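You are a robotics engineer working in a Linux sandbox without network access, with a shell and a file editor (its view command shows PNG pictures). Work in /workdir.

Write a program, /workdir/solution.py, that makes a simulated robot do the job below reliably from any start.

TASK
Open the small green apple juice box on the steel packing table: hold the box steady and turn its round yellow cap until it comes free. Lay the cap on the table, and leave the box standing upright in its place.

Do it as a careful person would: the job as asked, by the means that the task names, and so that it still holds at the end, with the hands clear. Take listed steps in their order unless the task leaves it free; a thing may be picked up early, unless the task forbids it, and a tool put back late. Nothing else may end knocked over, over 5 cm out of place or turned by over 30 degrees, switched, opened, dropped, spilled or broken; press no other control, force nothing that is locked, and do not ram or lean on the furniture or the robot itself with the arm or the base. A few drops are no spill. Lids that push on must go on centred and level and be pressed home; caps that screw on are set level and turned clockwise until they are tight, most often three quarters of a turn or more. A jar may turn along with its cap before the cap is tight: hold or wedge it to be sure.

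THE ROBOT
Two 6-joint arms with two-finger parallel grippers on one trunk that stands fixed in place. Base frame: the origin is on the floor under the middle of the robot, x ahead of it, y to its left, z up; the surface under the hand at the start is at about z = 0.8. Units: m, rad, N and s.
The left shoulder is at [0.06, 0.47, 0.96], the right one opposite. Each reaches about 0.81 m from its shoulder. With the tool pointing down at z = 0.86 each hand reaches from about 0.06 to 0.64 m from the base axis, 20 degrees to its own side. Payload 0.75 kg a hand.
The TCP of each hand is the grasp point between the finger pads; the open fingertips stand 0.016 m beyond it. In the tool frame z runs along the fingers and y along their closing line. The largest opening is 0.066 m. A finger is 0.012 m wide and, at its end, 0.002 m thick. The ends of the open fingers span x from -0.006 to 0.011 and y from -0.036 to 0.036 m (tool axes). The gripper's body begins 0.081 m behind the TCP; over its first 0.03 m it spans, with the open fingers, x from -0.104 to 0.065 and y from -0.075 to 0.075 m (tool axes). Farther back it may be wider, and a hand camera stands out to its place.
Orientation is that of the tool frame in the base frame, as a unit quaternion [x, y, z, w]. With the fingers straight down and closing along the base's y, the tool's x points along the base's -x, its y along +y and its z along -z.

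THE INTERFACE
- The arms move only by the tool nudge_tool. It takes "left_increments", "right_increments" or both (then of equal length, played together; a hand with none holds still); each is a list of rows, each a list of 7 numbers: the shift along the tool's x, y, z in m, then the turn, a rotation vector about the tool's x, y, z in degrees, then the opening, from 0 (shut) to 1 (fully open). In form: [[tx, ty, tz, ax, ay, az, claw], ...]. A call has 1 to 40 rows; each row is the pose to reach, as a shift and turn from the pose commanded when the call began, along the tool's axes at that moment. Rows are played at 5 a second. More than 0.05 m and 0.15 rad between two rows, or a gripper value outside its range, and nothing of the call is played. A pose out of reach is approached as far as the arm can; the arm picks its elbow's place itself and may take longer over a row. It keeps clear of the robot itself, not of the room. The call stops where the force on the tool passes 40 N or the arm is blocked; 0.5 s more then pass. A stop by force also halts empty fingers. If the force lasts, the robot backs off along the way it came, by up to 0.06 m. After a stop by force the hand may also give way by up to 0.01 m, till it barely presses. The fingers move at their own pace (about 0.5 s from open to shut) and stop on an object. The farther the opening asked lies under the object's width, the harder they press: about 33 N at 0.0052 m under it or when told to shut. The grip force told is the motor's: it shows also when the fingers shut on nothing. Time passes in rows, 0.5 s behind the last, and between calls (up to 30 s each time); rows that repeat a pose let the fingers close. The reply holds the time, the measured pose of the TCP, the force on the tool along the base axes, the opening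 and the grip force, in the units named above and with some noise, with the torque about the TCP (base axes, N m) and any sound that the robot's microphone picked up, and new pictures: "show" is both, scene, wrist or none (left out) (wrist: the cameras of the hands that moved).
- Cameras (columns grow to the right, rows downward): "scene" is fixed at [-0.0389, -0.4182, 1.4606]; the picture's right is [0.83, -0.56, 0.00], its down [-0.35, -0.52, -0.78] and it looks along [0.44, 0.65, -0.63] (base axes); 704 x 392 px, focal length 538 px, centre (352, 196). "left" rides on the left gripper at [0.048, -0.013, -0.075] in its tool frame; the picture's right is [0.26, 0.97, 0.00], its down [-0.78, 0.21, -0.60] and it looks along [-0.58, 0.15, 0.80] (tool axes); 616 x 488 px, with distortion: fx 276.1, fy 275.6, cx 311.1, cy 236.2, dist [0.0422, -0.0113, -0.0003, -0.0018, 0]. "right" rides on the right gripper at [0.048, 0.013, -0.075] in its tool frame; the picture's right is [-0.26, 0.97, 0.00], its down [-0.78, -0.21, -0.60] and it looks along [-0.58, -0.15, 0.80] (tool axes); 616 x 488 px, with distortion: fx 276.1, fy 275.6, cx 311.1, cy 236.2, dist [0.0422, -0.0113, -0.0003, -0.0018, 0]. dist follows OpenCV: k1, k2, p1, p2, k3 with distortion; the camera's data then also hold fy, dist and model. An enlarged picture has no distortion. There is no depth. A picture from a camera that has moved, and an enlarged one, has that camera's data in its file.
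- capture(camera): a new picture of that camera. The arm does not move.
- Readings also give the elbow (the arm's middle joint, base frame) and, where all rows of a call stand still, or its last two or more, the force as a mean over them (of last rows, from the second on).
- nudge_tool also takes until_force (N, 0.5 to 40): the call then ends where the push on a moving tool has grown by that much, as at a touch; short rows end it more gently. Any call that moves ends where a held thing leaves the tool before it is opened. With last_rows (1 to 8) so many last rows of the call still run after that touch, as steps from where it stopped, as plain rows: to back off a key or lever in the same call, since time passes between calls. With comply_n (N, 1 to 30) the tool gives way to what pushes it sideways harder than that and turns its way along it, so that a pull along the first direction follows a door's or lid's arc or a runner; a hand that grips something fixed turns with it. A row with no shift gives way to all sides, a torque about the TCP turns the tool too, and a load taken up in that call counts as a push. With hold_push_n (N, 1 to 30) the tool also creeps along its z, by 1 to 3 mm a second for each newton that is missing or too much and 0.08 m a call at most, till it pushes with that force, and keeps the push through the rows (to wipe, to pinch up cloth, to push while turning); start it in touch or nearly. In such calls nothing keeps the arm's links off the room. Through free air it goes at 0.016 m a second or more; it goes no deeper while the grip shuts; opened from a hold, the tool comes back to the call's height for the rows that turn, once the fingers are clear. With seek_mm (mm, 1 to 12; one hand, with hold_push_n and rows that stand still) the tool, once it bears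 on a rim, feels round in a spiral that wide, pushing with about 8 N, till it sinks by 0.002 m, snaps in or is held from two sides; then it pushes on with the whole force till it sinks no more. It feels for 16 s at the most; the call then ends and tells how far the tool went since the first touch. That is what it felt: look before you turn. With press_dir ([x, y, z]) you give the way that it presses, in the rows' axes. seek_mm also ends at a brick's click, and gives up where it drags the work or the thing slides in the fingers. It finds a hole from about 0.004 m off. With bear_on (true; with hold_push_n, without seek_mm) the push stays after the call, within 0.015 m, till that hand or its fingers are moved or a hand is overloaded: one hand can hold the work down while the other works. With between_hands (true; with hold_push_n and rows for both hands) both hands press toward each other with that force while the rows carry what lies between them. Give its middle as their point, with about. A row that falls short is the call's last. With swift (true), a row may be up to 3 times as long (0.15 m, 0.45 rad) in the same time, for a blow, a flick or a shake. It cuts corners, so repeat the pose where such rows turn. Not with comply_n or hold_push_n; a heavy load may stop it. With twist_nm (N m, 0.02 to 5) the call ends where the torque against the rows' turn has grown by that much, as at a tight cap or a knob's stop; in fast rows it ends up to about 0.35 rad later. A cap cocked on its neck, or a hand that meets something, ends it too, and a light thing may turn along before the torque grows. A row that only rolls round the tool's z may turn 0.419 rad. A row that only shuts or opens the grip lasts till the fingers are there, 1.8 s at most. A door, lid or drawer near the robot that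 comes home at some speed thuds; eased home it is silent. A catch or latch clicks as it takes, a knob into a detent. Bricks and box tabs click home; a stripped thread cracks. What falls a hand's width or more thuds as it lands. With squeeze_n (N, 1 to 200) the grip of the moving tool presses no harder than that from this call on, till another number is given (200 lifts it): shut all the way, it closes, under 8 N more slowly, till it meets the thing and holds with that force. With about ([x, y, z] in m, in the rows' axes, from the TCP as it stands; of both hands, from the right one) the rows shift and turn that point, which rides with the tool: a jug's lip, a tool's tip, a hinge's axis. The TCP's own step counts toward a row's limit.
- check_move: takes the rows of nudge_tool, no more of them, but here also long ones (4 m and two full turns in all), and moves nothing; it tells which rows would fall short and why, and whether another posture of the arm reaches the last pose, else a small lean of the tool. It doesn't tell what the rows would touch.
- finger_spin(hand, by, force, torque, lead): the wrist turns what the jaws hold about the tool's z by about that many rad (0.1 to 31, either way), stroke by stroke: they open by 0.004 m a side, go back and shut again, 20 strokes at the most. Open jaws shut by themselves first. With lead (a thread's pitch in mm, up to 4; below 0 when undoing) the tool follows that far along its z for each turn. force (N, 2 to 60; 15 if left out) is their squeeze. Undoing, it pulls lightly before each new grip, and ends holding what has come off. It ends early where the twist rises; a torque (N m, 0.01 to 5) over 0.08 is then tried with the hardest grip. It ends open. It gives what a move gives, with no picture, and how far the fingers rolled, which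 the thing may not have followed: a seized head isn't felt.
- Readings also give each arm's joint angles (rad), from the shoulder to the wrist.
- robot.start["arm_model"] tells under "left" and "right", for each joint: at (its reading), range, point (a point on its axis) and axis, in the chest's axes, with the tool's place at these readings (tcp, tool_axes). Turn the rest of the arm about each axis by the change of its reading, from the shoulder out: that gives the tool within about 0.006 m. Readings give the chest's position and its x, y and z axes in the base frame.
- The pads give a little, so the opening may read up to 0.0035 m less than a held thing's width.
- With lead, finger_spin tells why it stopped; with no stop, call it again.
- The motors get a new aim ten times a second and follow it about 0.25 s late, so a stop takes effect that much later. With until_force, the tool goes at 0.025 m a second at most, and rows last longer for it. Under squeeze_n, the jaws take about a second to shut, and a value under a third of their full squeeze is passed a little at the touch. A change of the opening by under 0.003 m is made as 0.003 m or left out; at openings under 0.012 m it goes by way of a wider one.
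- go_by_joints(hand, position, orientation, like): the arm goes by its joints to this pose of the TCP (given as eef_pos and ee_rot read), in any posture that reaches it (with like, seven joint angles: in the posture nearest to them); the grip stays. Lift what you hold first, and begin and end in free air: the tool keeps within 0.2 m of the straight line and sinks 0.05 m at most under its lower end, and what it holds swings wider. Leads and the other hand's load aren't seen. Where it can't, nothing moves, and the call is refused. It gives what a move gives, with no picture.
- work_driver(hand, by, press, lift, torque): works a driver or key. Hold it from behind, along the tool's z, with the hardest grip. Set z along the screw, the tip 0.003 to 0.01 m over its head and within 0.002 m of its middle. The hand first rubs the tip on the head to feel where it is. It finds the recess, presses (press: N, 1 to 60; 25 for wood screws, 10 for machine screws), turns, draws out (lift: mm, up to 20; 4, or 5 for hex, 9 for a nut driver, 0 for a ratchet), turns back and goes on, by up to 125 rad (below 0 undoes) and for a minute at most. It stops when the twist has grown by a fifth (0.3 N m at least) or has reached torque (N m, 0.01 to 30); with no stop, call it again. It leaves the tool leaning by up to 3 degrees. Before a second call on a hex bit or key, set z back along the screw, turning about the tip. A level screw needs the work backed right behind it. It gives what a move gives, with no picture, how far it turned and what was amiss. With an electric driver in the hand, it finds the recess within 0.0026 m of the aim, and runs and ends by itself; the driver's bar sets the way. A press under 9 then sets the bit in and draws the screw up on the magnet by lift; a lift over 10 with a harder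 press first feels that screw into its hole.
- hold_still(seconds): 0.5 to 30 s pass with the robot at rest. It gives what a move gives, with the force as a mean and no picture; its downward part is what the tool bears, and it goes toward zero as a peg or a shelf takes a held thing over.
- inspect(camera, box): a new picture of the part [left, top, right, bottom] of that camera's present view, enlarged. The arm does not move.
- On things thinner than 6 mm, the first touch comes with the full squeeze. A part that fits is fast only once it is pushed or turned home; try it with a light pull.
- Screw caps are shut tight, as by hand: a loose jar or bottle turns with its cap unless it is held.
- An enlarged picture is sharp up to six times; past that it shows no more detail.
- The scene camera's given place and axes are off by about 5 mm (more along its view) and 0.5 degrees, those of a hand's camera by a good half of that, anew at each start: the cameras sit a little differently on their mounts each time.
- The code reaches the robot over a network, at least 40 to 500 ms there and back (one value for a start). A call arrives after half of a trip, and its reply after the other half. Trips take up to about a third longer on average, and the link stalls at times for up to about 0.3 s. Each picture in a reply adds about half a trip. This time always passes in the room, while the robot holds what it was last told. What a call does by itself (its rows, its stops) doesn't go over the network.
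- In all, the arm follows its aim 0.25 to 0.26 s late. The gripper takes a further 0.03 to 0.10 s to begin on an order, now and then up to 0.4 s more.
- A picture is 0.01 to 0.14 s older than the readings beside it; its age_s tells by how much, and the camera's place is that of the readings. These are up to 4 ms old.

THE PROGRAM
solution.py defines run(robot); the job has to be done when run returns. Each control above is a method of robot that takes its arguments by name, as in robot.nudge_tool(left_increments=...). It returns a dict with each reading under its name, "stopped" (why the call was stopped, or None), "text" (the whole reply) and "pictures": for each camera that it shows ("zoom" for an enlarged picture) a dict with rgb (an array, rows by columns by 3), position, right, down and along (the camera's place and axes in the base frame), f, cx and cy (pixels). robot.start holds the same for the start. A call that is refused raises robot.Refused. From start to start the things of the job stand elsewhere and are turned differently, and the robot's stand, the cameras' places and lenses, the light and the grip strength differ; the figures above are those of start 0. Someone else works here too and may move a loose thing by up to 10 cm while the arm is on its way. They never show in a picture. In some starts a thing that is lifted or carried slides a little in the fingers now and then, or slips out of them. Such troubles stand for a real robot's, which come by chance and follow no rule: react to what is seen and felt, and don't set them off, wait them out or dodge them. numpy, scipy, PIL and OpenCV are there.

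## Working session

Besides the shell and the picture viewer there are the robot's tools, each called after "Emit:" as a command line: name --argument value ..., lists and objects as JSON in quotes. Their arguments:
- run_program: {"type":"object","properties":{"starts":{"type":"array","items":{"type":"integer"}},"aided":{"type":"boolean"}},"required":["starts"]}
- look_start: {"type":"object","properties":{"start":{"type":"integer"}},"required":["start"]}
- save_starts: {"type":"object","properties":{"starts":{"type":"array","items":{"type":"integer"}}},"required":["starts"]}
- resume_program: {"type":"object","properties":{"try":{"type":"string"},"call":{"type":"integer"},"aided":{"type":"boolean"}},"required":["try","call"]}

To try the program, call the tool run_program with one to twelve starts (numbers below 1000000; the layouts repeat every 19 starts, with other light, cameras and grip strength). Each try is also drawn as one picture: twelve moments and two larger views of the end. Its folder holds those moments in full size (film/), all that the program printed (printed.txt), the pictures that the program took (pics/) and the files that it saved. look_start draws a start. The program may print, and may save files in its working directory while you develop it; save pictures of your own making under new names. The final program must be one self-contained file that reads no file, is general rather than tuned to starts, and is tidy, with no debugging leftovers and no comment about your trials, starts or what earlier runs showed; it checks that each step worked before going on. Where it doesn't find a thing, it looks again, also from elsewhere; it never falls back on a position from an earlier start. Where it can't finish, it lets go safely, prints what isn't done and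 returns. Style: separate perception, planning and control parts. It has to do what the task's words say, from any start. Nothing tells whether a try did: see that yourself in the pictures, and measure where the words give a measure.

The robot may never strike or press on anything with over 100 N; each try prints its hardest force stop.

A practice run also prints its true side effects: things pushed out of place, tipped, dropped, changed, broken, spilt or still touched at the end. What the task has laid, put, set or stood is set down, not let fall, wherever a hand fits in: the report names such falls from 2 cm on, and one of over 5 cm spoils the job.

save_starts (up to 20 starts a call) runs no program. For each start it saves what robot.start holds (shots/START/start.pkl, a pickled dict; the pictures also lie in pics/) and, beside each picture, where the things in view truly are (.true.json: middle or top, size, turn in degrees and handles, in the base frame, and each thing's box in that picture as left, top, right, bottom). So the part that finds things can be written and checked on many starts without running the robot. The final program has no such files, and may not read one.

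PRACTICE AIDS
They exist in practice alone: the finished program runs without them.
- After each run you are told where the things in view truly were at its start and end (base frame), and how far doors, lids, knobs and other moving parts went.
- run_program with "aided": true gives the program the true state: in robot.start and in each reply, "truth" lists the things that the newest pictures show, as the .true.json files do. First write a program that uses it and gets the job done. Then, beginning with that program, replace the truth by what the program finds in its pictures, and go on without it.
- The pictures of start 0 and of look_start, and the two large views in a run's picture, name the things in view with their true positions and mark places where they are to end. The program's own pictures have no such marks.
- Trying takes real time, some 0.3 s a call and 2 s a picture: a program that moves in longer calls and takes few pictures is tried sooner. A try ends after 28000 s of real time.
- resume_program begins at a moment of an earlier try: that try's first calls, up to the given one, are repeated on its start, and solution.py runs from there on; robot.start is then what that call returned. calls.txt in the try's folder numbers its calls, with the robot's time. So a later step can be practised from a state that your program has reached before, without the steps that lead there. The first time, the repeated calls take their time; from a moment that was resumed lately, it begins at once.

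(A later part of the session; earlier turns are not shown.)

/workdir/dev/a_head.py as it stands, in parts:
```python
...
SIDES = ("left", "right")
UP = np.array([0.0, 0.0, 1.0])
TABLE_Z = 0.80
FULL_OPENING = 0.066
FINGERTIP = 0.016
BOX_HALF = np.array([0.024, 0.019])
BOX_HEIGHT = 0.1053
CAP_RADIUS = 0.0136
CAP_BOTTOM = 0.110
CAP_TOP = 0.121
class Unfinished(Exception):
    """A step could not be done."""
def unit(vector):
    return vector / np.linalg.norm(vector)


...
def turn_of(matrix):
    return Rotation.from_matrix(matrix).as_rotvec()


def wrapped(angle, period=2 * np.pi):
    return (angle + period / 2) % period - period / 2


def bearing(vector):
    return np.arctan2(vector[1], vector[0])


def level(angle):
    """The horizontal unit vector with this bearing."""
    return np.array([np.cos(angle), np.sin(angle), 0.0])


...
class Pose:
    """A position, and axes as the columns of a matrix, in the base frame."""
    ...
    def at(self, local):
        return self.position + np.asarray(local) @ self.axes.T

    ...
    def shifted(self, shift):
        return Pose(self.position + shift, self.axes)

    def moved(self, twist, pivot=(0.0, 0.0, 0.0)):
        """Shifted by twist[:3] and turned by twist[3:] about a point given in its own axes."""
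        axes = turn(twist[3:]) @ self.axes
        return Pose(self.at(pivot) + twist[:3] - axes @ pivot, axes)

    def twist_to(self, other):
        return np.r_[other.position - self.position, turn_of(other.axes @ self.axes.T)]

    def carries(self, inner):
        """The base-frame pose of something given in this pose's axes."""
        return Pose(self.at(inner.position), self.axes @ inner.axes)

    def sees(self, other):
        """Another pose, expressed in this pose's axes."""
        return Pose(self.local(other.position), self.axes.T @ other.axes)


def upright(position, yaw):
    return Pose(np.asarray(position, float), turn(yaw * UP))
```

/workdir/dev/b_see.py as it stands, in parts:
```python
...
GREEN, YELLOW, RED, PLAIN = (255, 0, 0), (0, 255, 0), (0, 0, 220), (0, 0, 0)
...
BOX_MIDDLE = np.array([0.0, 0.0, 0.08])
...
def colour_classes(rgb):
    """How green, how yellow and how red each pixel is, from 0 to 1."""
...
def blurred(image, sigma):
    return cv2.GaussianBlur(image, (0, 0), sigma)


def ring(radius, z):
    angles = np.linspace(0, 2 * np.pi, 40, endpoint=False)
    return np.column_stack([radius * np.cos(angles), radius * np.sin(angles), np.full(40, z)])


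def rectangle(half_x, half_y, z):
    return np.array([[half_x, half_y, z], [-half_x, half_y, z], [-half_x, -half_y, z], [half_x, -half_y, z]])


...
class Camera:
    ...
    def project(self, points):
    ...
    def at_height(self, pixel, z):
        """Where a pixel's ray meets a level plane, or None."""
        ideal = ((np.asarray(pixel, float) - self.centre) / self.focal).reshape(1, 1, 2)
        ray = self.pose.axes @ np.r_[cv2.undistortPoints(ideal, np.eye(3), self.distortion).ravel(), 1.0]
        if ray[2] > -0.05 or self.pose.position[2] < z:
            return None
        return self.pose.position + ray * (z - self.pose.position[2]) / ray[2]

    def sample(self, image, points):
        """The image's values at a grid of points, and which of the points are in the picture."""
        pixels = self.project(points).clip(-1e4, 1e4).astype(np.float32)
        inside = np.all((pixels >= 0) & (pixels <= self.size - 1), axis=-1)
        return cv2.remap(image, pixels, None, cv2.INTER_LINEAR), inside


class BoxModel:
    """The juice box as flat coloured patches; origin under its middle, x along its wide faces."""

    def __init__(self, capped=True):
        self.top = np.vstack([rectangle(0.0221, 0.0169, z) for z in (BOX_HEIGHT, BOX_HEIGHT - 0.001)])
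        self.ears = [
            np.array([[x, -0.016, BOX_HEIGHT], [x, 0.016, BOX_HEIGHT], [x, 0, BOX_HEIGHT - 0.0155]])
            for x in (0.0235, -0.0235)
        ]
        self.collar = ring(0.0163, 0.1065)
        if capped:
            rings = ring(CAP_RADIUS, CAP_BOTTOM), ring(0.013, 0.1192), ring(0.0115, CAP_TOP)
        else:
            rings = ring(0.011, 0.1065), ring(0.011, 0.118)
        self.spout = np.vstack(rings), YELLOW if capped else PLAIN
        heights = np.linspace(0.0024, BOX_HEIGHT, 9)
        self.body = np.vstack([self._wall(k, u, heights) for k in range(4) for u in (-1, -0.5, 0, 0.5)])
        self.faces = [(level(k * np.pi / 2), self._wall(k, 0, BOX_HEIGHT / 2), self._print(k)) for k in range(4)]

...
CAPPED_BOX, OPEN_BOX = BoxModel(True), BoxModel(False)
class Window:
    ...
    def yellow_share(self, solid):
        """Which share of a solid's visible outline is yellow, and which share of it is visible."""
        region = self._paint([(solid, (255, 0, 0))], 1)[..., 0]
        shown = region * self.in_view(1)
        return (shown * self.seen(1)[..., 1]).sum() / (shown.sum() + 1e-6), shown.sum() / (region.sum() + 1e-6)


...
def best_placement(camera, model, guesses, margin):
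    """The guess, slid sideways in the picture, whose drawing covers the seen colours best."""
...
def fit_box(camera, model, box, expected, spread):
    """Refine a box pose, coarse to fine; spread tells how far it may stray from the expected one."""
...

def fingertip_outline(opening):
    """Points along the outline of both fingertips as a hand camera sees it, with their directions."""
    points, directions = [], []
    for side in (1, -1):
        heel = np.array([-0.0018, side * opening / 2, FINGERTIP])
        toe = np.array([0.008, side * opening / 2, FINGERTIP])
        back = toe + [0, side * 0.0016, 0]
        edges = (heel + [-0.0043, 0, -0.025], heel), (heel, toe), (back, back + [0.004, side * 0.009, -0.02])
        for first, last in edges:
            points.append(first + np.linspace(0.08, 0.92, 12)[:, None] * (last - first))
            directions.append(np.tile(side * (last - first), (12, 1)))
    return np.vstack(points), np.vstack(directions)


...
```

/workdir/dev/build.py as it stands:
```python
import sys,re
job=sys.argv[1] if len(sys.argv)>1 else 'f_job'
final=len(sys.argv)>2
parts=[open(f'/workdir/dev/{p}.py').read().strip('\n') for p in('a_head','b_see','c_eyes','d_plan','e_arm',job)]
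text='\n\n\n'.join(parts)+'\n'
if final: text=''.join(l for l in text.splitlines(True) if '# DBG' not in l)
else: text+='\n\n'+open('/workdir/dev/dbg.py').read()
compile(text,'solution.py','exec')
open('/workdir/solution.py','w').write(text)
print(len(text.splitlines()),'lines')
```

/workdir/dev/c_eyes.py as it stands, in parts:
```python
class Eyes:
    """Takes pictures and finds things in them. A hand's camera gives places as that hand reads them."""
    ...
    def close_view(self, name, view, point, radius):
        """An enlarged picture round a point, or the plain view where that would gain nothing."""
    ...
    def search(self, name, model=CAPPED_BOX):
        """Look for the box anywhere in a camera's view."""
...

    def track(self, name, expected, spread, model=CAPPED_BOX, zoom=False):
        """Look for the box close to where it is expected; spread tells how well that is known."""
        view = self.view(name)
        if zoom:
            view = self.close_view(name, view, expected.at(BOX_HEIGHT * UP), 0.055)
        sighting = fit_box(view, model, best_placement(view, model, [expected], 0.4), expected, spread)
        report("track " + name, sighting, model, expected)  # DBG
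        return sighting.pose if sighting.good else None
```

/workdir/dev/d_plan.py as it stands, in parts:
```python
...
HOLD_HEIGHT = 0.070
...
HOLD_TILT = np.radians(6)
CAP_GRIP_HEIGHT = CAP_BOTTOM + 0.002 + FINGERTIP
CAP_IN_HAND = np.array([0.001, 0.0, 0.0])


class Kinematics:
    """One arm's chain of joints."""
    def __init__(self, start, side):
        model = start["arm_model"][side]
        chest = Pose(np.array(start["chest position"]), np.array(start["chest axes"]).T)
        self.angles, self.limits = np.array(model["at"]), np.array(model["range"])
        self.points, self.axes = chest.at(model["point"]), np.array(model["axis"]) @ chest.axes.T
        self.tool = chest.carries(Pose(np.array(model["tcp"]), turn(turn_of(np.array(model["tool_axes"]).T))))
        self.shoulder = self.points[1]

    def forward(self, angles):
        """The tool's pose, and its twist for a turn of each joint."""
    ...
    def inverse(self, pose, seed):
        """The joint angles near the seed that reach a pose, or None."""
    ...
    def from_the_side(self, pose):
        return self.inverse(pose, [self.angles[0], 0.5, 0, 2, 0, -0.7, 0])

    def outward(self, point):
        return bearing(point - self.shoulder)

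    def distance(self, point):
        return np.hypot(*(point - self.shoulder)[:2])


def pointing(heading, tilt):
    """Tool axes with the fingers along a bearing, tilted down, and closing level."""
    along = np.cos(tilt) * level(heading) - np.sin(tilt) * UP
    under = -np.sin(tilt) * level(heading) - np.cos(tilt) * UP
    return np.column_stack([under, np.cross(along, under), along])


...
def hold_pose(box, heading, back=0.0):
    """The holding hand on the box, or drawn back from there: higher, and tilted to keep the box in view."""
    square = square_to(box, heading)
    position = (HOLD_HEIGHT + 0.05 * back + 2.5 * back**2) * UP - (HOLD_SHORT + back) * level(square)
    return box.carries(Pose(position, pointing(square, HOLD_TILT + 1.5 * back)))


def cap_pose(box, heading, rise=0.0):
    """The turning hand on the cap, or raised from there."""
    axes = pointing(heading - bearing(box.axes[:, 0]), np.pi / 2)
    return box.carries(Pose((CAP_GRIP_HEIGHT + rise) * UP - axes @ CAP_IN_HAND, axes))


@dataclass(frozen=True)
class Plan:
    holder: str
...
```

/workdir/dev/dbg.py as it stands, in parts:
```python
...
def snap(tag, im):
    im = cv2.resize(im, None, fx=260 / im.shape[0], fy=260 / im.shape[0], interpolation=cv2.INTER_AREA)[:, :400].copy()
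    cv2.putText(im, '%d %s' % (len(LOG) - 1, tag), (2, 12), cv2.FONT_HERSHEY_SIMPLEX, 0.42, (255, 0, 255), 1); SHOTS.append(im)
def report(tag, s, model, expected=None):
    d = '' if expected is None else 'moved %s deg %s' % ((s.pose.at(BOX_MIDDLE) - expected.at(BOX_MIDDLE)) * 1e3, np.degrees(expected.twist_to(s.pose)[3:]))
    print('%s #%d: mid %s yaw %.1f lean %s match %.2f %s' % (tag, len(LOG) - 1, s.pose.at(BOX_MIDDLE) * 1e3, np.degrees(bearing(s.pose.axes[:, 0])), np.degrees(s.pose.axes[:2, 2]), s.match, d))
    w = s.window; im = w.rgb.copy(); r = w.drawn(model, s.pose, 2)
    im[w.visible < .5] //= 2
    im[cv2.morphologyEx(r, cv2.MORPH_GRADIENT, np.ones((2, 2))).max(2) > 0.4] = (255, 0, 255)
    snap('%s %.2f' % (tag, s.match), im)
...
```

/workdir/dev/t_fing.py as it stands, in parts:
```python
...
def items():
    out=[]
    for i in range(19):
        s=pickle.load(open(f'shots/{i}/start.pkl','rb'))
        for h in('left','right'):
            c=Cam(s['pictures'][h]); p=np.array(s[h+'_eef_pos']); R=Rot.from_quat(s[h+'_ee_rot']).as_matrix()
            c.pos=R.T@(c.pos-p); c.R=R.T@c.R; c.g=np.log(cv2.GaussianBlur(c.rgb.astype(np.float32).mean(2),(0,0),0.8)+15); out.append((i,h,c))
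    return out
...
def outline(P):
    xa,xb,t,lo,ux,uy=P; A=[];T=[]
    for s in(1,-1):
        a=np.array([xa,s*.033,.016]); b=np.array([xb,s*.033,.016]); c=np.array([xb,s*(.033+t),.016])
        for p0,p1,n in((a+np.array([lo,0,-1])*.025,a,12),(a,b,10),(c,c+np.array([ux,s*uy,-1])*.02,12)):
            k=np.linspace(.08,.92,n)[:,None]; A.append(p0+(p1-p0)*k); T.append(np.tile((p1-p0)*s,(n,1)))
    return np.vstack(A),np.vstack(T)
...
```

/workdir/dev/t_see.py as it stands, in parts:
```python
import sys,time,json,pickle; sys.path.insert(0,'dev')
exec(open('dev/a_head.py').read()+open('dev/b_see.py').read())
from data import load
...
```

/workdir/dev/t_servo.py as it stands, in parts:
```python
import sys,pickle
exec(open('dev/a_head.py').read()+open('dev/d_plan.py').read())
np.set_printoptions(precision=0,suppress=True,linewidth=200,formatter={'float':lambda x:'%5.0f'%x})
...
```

```bash
cd /workdir; python3 - <<'E'
p='dev/b_see.py'; s=open(p).read()
s=s.replace('''    def __init__(self, capped=True):
''','''    def __init__(self, capped=True, cap_lift=0.0):
''').replace('''            rings = ring(CAP_RADIUS, CAP_BOTTOM), ring(0.013, 0.1192), ring(0.0115, CAP_TOP)
        else:
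            rings = ring(0.011, 0.1065), ring(0.011, 0.118)
        self.spout = np.vstack(rings), YELLOW if capped else PLAIN
''','''            self.spout = CAP_SOLID + cap_lift * UP, YELLOW
        else:
            self.spout = np.vstack([ring(0.011, 0.1065), ring(0.011, 0.118)]), PLAIN
''').replace('''@dataclass(frozen=True)
class Camera:''','''CAP_SOLID = np.vstack([ring(CAP_RADIUS, CAP_BOTTOM), ring(0.013, 0.1192), ring(0.0115, CAP_TOP)])


@dataclass(frozen=True)
class Camera:''')
s=s.replace('''    def sample(self, image, points):''','''    def outline(self, solids):
        """A mask of the pixels that these convex solids cover."""
        mask = np.zeros(self.rgb.shape[:2], np.uint8)
        for solid in solids:
            cv2.fillPoly(mask, [cv2.convexHull(self.project(solid).clip(-1e4, 1e4).astype(np.int32))], 1)
        return mask

    def sample(self, image, points):''')
s=s.replace('''def fingertip_outline(opening):''','''def loose_caps(camera, table_z, ignored):
    """The places on the table of yellow patches that have the cap's size, apart from some solids."""
    yellow = colour_classes(blurred(camera.rgb, 0.7))[..., 1] * (1 - camera.outline(ignored))
    count, labels, _, middles = cv2.connectedComponentsWithStats((yellow > 0.5).astype(np.uint8))
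    areas, places = np.bincount(labels.ravel(), yellow.ravel(), count), []
    for area, middle in zip(areas[1:], middles[1:]):
        point = camera.at_height(middle, table_z + (CAP_TOP - CAP_BOTTOM) / 2)
        if area > 10 and point is not None and 0.1 < point[0] < 0.7 and abs(point[1]) < 0.6:
            place = np.r_[point[:2], table_z]
            if 0.45 < area / max(camera.outline([CAP_SOLID - CAP_BOTTOM * UP + place]).sum(), 1) < 1.6:
                places.append(place)
    return places


def clutter(camera, place, radius=0.045):
    """How unlike bare steel the table looks round a place: about 0 where it is bare, 1 and more where not."""
    line = np.arange(-radius, radius, 0.0015)
    offsets = np.dstack([*np.meshgrid(line, line), np.zeros((len(line), len(line)))])
    patch, inside = camera.sample(blurred(camera.rgb.astype(np.float32), 0.8), place + offsets)
    hidden, _ = camera.sample(cv2.dilate(camera.outline(camera.blockers), np.ones((15, 15))), place + offsets)
    near = np.linalg.norm(offsets, axis=2) < radius
    shown = near & (cv2.erode((inside & (hidden == 0)).astype(np.uint8), np.ones((9, 9))) > 0)
    if shown.sum() < 0.2 * near.sum():
        return 1.0
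    light = np.log(patch + 25)
    edges = np.abs(blurred(light, 0.8) - blurred(light, 1.8)).max(2)
    return np.percentile(edges[shown], 98) / 0.05 + 0.7 * (1 - shown.sum() / near.sum())


def fingertip_outline(opening):''')
open(p,'w').write(s)

p='dev/c_eyes.py'; s=open(p).read()
a=s.index('    def track(')
s=s[:a]+'''    def track(self, name, expected, slack, model=CAPPED_BOX):
        """Look for the box within slack of where it is expected."""
        view = self.view(name)
        ray = unit(expected.at(BOX_MIDDLE) - view.pose.position)
        guesses = [expected.shifted(depth * slack * ray) for depth in (0, -0.5, 0.5, -1, 1)]
        guess = best_placement(view, model, guesses, 0.2 + slack / 0.07)
        sighting = fit_box(view, model, guess, expected, np.r_[[slack] * 3, 0.04, 0.04, 0.1])
        report("track " + name, sighting, model, expected)  # DBG
        return sighting if sighting.good else None

    def study_top(self, name, expected, model):
        """Fit the box's top and cap precisely, in an enlarged picture from above."""
        view = self.close_view(name, self.view(name), expected.at(BOX_HEIGHT * UP), 0.055)
        guess = best_placement(view, model, [expected], 0.4)
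        sighting = fit_box(view, model, guess, expected, np.array([0.02, 0.02, 0.02, 0.04, 0.04, 0.2]))
        report("top " + name, sighting, model, expected)  # DBG
        return sighting if sighting.good else None

    def find_cap(self, name, near, box):
        """The loose cap's place, at the height of the place near which it is sought, or None."""
        view = self.view(name)
        hull = box.at(np.vstack([rectangle(*BOX_HALF + 0.006, z) for z in (0, BOX_HEIGHT)]))
        places = loose_caps(view, near[2], [hull])
        snap("cap " + name, view.rgb); print("caps", name, np.array(places) * 1e3, "near", near * 1e3)  # DBG
        return min(places, key=lambda place: np.linalg.norm(place - near), default=None)
'''
open(p,'w').write(s)

p='dev/d_plan.py'; s=open(p).read()
s=s.replace('''CAP_GRIP_HEIGHT = CAP_BOTTOM + 0.002 + FINGERTIP
CAP_IN_HAND = np.array([0.001, 0.0, 0.0])
''','''LOOK_BACK = 0.15

CAP_IN_HAND = np.array([0.001, 0.0, FINGERTIP + 0.003])
STROKE = np.radians(120)
LIFT_PER_STROKE = 0.0013
THREAD_LIFT = 0.003

HAND_SPHERES = np.array(
    [
        [0.003, 0.02, -0.01, 0.02],
        [0.003, -0.02, -0.01, 0.02],
        [0.003, 0.03, -0.055, 0.03],
        [0.003, -0.03, -0.055, 0.03],
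        [0.0, 0.05, -0.1, 0.028],
        [0.0, -0.05, -0.1, 0.028],
        [0.048, 0.0, -0.08, 0.025],
        [-0.08, 0.0, -0.115, 0.04],
        [0.0, 0.0, -0.14, 0.05],
        [0.0, 0.0, -0.21, 0.05],
    ]
)
BOX_SPHERES = np.array([[0.0, 0.0, z, 0.03] for z in (0.02, 0.05, 0.08, 0.095)])
''')
s=s.replace('''        self.shoulder = self.points[1]
''','''        self.shoulder, self.wrist = self.points[1], self.tool.local(self.points[5])
''')
s=s.replace('''    def outward(self, point):''','''    def from_above(self, pose):
        return self.inverse(pose, np.r_[self.angles[:6], 0.0])

    def outward(self, point):''')
a=s.index('def cap_pose(')
s=s[:a]+'''def cap_pose(ground, heading, height):
    """The turning hand over a pose's origin, placed for a cap whose lower rim is at this height."""
    axes = pointing(heading - bearing(ground.axes[:, 0]), np.pi / 2)
    return ground.carries(Pose(height * UP - axes @ CAP_IN_HAND, axes))


def clearance(pose, spheres, other_pose, other_spheres):
    gaps = np.linalg.norm(pose.at(spheres[:, :3])[:, None] - other_pose.at(other_spheres[:, :3]), axis=2)
    return (gaps - spheres[:, 3:] - other_spheres[:, 3]).min()


@dataclass(frozen=True)
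class Plan:
    """Who holds and who turns, and the heading along which the holder comes in."""

    holder: str
    turner: str
    heading: float


def hold_plans(box, kinematics):
    """Feasible plans, the best first: the nearer arm turns, the other holds with a wrist that is nearly straight."""
    ranked = []
    for holder, turner in (SIDES, SIDES[::-1]):
        outward, reach = kinematics[turner].outward(box.position), kinematics[turner].distance(box.position)
        if kinematics[turner].from_above(cap_pose(box, outward, CAP_BOTTOM + 0.025)) is None:
            continue
        for heading in wrapped(bearing(box.axes[:, 0]) + np.arange(4) * np.pi / 2):
            aside = abs(wrapped(heading - 0.9 * kinematics[holder].outward(box.position)))
            poses = (hold_pose(box, heading, back) for back in (0.0, LOOK_BACK))
            if aside < 1.3 and all(kinematics[holder].from_the_side(pose) is not None for pose in poses):
                ranked.append((aside + 8 * reach, Plan(holder, turner, heading)))
    return [plan for _, plan in sorted(ranked, key=lambda item: item[0])]


def stroke_start(box, plan, kinematics):
    """The turning hand's heading as a stroke begins; half way through, its camera faces the holder."""
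    outward = kinematics.outward(box.position)
    room = kinematics.limits[6, 1] - 0.25 - STROKE / 2
    return outward + np.clip(wrapped(plan.heading + np.pi - outward), -room, room) - STROKE / 2


def cap_places(box, holding, kinematics):
    """Places on the turning arm's side of the box at which it can lay the cap, each with a cost."""
    side, places = np.sign(kinematics.shoulder[1]), []
    for x in (0.31, 0.35, 0.39):
        for aside in (0.14, 0.17, 0.21, 0.25):
            place = np.array([x, box.position[1] + side * aside, TABLE_Z])
            hand = cap_pose(upright(place, 0.0), 0.0, 0.0)
            if clearance(hand, HAND_SPHERES, holding, HAND_SPHERES) > 0.03 and kinematics.from_above(hand) is not None:
                places.append((4 * aside + 4 * abs(x - 0.35), place))
    return places


def pick_heading(place, box, kinematics):
    """The heading at which a hand over a cap on the table keeps clear of the box, or None."""
    outward = kinematics.outward(place)
    for heading in outward + np.radians([0, 30, -30, 60, -60, 90, -90, 120, -120, 150, -150]):
        hand = cap_pose(upright(place, 0.0), heading, 0.0)
        if clearance(hand, HAND_SPHERES, box, BOX_SPHERES) > 0.008 and kinematics.from_above(hand) is not None:
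            return heading
    return None
'''
open(p,'w').write(s)
E
cat > dev/e_arm.py <<'E'
# ----------------------------------------------------------------------------------------------
# Control
# ----------------------------------------------------------------------------------------------


class Link:
    """Sends orders to the robot and keeps its latest readings."""

    def __init__(self, robot):
        self.robot, self.readings = robot, robot.start

    def order(self, control, **arguments):
        self.readings = getattr(self.robot, control)(**arguments)
        return self.readings


class Arm:
    """One arm. Its joints stick short of their aim, so the commanded pose is kept apart from the read one."""

    SHOULDER = 1
    FRICTION_LEAD = np.array([0.003, 0.007, 0.0, 0.005, 0.004, 0.004, 0.004])
    LIFTING_LEAD_PER_METRE = 0.055

    def __init__(self, link, side):
        self.link, self.side = link, side
        self.kinematics = Kinematics(link.readings, side)
        self.aim, self.opening = self.pose, 1.0
        self.rest = self.pose

    def _reading(self, name):
        return np.array(self.link.readings[f"{self.side}_{name}"])

    @property
    def pose(self):
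        return Pose(self._reading("eef_pos"), Rotation.from_quat(self._reading("ee_rot")).as_matrix())

    @property
    def angles(self):
        return self._reading("joint angles")

    @property
    def width(self):
        return float(self._reading("gripper_width"))

    @property
    def height(self):
        return self.pose.position[2]

    def _play(self, path, **options):
        """Play poses as rows; False if the call was stopped or fell short."""
        local = [self.aim.sees(pose) for pose in path]
        rows = [np.r_[pose.position, np.degrees(turn_of(pose.axes)), self.opening].tolist() for pose in local]
        reply = self.link.order("nudge_tool", **{f"{self.side}_increments": rows}, **options)
        done = not reply["stopped"] and "out of reach" not in reply["text"]
        self.aim = path[-1] if done else self.pose
        return done

    def command(self, aim, step=0.025, pivot=(0.0, 0.0, 0.0)):
        """Move the commanded pose along a straight line; False if that ended early."""
        first, twist = self.aim, self.aim.twist_to(aim)
        twist[:3] = aim.at(pivot) - first.at(pivot)
        count = int(max(np.linalg.norm(twist[:3]) / step, np.linalg.norm(twist[3:]) / 0.13)) + 1
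        path = [first.moved(twist * k / count, pivot) for k in range(1, count + 1)]
        return all(self._play(path[k : k + 40]) for k in range(0, count, 40))

    def _aim_for(self, target):
        """The command that should bring the read pose to the target, given the friction in each joint."""
        now, lagged, goal = (self.kinematics.inverse(pose, self.angles) for pose in (self.pose, self.aim, target))
        if now is None or lagged is None or goal is None:
            return target
        jacobian, wanted, lag = self.kinematics.forward(goal)[1], goal - now, lagged - now
        spared = np.zeros(7)
        if abs(wanted[self.SHOULDER]) < 0.015:
            # The shoulder sticks most; for a small change the other joints stand in and the tool leans a little.
            others = jacobian * np.array([1, 1, 1, 0.02, 0.02, 0.02])[:, None]
            missing = others[:, self.SHOULDER] * wanted[self.SHOULDER]
            others[:, self.SHOULDER] = 0
            spared = np.linalg.pinv(others, rcond=1e-3) @ missing
            spared[self.SHOULDER] = -wanted[self.SHOULDER]
        wanted += spared
        least = np.sign(wanted) * self.FRICTION_LEAD
        if wanted[self.SHOULDER] < 0:
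            overhang = self.kinematics.distance(target.at(self.kinematics.wrist))
            least[self.SHOULDER] = -self.LIFTING_LEAD_PER_METRE * overhang
        lead = np.clip(lag, *np.sort([least, 1.5 * least], axis=0))
        return target.moved(jacobian @ (spared + np.where(np.abs(wanted) > 0.0015, lead, lag)))

    def reach(self, target, tolerance=np.inf, step=0.025):
        """Go to a pose, correcting until the read position is within the tolerance; False if it isn't."""
        for _ in range(5):
            if not self.command(self._aim_for(target), step):
                return False
            if self.is_at(target, tolerance):
                return True
        return self.is_at(target, 2.5 * tolerance)

    def is_at(self, target, tolerance):
        error = self.pose.twist_to(target)
        return np.linalg.norm(error[:3]) < tolerance and np.linalg.norm(error[3:]) < 0.02 + 8 * tolerance

    def relax(self):
        """Stop pushing on anything."""
        self.command(self.pose)

    def swing_to(self, target, angles):
        """Go by the joints, which may change the arm's posture; False if the robot refuses."""
        try:
            reply = self.link.order(
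                "go_by_joints",
                hand=self.side,
                position=target.position.tolist(),
                orientation=Rotation.from_matrix(target.axes).as_quat().tolist(),
                like=angles.tolist(),
            )
        except self.link.robot.Refused as refusal:
            print("refused", refusal)  # DBG
            return False
        self.aim = self.pose if reply["stopped"] else target
        return not reply["stopped"]

    def open(self, width=FULL_OPENING):
        self.opening = width / FULL_OPENING
        self._play([self.aim] * 2)

    def grip(self, force):
        """Shut the fingers with a limited force and tell the width they hold."""
        self.opening = 0.0
        self._play([self.aim] * 3, squeeze_n=force)
        return self.width
E
cat > dev/f_job.py <<'E'
class Job:
    """The steps of the job, each checked before the next."""

    BOX_SQUEEZE, TURN_SQUEEZE, CARRY_SQUEEZE = 16, 35, 25
    ROUND_CAP = 0.046
    FIRST_PULL_AT_STROKE, MOST_STROKES = 3, 12

    def __init__(self, robot):
        self.link = Link(robot)
        self.arms = {side: Arm(self.link, side) for side in SIDES}
        self.eyes = Eyes(robot, self.arms)
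        self.plan = self.holder = self.turner = None
        self.box = self.box_from_side = self.box_from_above = None

    def do(self):
        self.take_hold()
        place = self.choose_place()
        self.unscrew()
        self.lay_cap(place)
        self.let_go_of_box()
        self.check_box()

    def find_box(self):
        for name in ("scene", *SIDES):
            box = self.eyes.search(name)
            if box is not None:
                return upright(np.r_[box.at(BOX_MIDDLE)[:2], TABLE_Z], bearing(box.axes[:, 0]))
        raise Unfinished("the box was not found")

    def take_hold(self):
        for _ in range(4):
            self.box = self.find_box()
            self._swing_in()
            if self._close_in():
                return
            self.let_go_of_box()
            self.holder.swing_to(self.holder.rest, self.holder.kinematics.angles)
        raise Unfinished("the box could not be gripped")

    def _swing_in(self):
        for plan in hold_plans(self.box, {side: arm.kinematics for side, arm in self.arms.items()}):
            holder, look = self.arms[plan.holder], hold_pose(self.box, plan.heading, LOOK_BACK)
            print(plan)  # DBG
            if holder.swing_to(look, holder.kinematics.from_the_side(look)):
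                self.plan, self.holder, self.turner = plan, holder, self.arms[plan.turner]
                return
        raise Unfinished("the hands cannot get at the box")

    def _close_in(self):
        holder, heading, box = self.holder, self.plan.heading, self.box
        self.box_from_side = None
        for back, slack in ((LOOK_BACK, 0.05), (0.09, 0.015), (0.05, 0.008)):
            if not holder.reach(hold_pose(box, heading, back), 0.005):
                return False
            seen = self.eyes.track(holder.side, box, slack)
            if seen is None or np.linalg.norm(seen.pose.at(BOX_MIDDLE) - box.at(BOX_MIDDLE)) > 0.01 + slack:
                return False
            box = seen.pose
        self.box_from_side = box
        if not holder.reach(hold_pose(box, heading), 0.002, step=0.015):
            return False
        holder.relax()
        print("box in hand", holder.pose.local(box.at(HOLD_HEIGHT * UP)) * 1e3)  # DBG
        across = abs(box.axes.T @ holder.pose.axes[:, 1])[:2] @ (2 * BOX_HALF)
        if abs(holder.grip(self.BOX_SQUEEZE) - across) > 0.008:
            return False
        return holder.command(holder.pose.shifted(-0.005 * UP))

    def choose_place(self):
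        view = self.eyes.view(self.turner.side)
        places = cap_places(self.box, hold_pose(self.box, self.plan.heading), self.turner.kinematics)
        snap("place", view.rgb); print("places", [(p[:2].round(2).tolist(), round(float(clutter(view, p)), 2)) for c, p in places])  # DBG
        if not places:
            raise Unfinished("there is no place for the cap")
        return min(places, key=lambda item: item[0] + clutter(view, item[1]))[1]

    def holds_cap(self):
        return abs(self.turner.width - 2 * CAP_RADIUS + 0.001) < 0.0035

    def unscrew(self):
        turner = self.turner
        heading = stroke_start(self.box, self.plan, turner.kinematics)
        self._hover(heading)
        strokes = 0
        for _ in range(self.MOST_STROKES):
            if self._grip_cap(heading, min(strokes * LIFT_PER_STROKE, THREAD_LIFT)) and self._stroke():
                strokes += 1
                if strokes >= self.FIRST_PULL_AT_STROKE and self._pull_cap():
                    return
            turner.relax()
            turner.open(self.ROUND_CAP)
        raise Unfinished("the cap did not come free")

    def _hover(self, heading):
        turner = self.turner
        inward = -level(turner.kinematics.outward(self.box.position))
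        turner.opening = self.ROUND_CAP / FULL_OPENING
        turner.reach(cap_pose(self.box, heading, CAP_BOTTOM + 0.095).shifted(0.08 * inward))
        seen = self.eyes.track(turner.side, self.box, 0.04)
        box = seen.pose if seen else self.eyes.search(turner.side)
        if box is None:
            raise Unfinished("the cap was not seen from above")
        turner.reach(cap_pose(box, heading, CAP_BOTTOM + 0.04), 0.008)
        seen = self.eyes.study_top(turner.side, box, CAPPED_BOX)
        if seen is None:
            raise Unfinished("the cap was not seen from above")
        self.box_from_above = seen.pose

    def _grip_cap(self, heading, lift):
        turner, box = self.turner, self.box_from_above
        turner.reach(cap_pose(box, heading, CAP_BOTTOM + lift + 0.004), 0.006)
        seen = self.eyes.study_top(turner.side, box, BoxModel(cap_lift=lift))
        if seen is None:
            raise Unfinished("the cap is no longer seen on the box")
        self.box_from_above = box = box.shifted(seen.pose.at(CAP_BOTTOM * UP) - box.at(CAP_BOTTOM * UP))
        if not turner.reach(cap_pose(box, heading, CAP_BOTTOM + lift), 0.0015):
            return False
        turner.grip(self.TURN_SQUEEZE)
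        print("cap in hand", turner.pose.local(box.at((CAP_BOTTOM + lift) * UP)) * 1e3)  # DBG
        return self.holds_cap()

    def _stroke(self):
        turner = self.turner
        axis = -turner.pose.axes[:, 2]
        pivot = CAP_IN_HAND * [1, 1, 0]
        end = turner.aim.moved(np.r_[2 * LIFT_PER_STROKE * axis, STROKE * axis], pivot)
        return turner.command(end, pivot=pivot) and self.holds_cap()

    def _pull_cap(self):
        turner, holder = self.turner, self.holder
        before, held_at = turner.pose, holder.height
        turner.reach(before.shifted(0.018 * UP), step=0.006)
        print("pull", (turner.height - before.position[2]) * 1e3, (holder.height - held_at) * 1e3)  # DBG
        if turner.height - before.position[2] < 0.009 + holder.height - held_at or not self.holds_cap():
            turner.reach(before)
            return False
        turner.reach(before.shifted(0.032 * UP))
        self.eyes.study_top(turner.side, self.box_from_above, OPEN_BOX)  # DBG
        return True

    def lay_cap(self, place):
        turner, box = self.turner, self.box_from_above
        ground = Pose(box.position + place - self.box.position, box.axes)
        ground = Pose(np.r_[ground.position[:2], box.position[2]], box.axes)
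        turner.reach(cap_pose(ground, 0.0, CAP_BOTTOM + 0.03))
        turner.reach(cap_pose(ground, 0.0, 0.02), 0.008)
        if not self.holds_cap():
            raise Unfinished("the cap was lost")
        self._touch_down()
        turner.relax()
        place = turner.pose.at(CAP_IN_HAND)
        print("table at", place * 1e3, "expected", ground.position * 1e3)  # DBG
        turner.open(self.ROUND_CAP)
        turner.reach(turner.pose.shifted(0.07 * UP))
        turner.open()
        found = self.eyes.find_cap(turner.side, place, box)
        if found is None:
            raise Unfinished("the cap is not seen on the table")

    def _touch_down(self):
        turner = self.turner
        gap = turner.height - turner.aim.position[2]
        for _ in range(14):
            turner.command(turner.aim.shifted(-0.005 * UP))
            if turner.height - turner.aim.position[2] > max(gap, 0.003) + 0.009:
                return
        raise Unfinished("the table was not felt")

    def let_go_of_box(self):
        holder = self.holder
        if self.box_from_side is not None:
            holder.relax()
            holder.open()
            for back in (0.05, 0.12):
                holder.reach(hold_pose(self.box_from_side, self.plan.heading, back), step=0.015)

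    def check_box(self):
        seen = self.eyes.track(self.holder.side, self.box_from_side, 0.015, OPEN_BOX)
        if seen is None:
            raise Unfinished("the box is not seen standing in its place")
        print("yellow", seen.window.yellow_share(seen.pose.at(CAP_SOLID)))  # DBG


def run(robot):
    job = Job(robot)
    try:
        job.do()
        print("Done: the box stands open in its place and its cap lies on the table.")
    except Unfinished as reason:
        print(f"Not done: {reason}.")
E
python3 dev/build.py
```

```text
1087 lines
```

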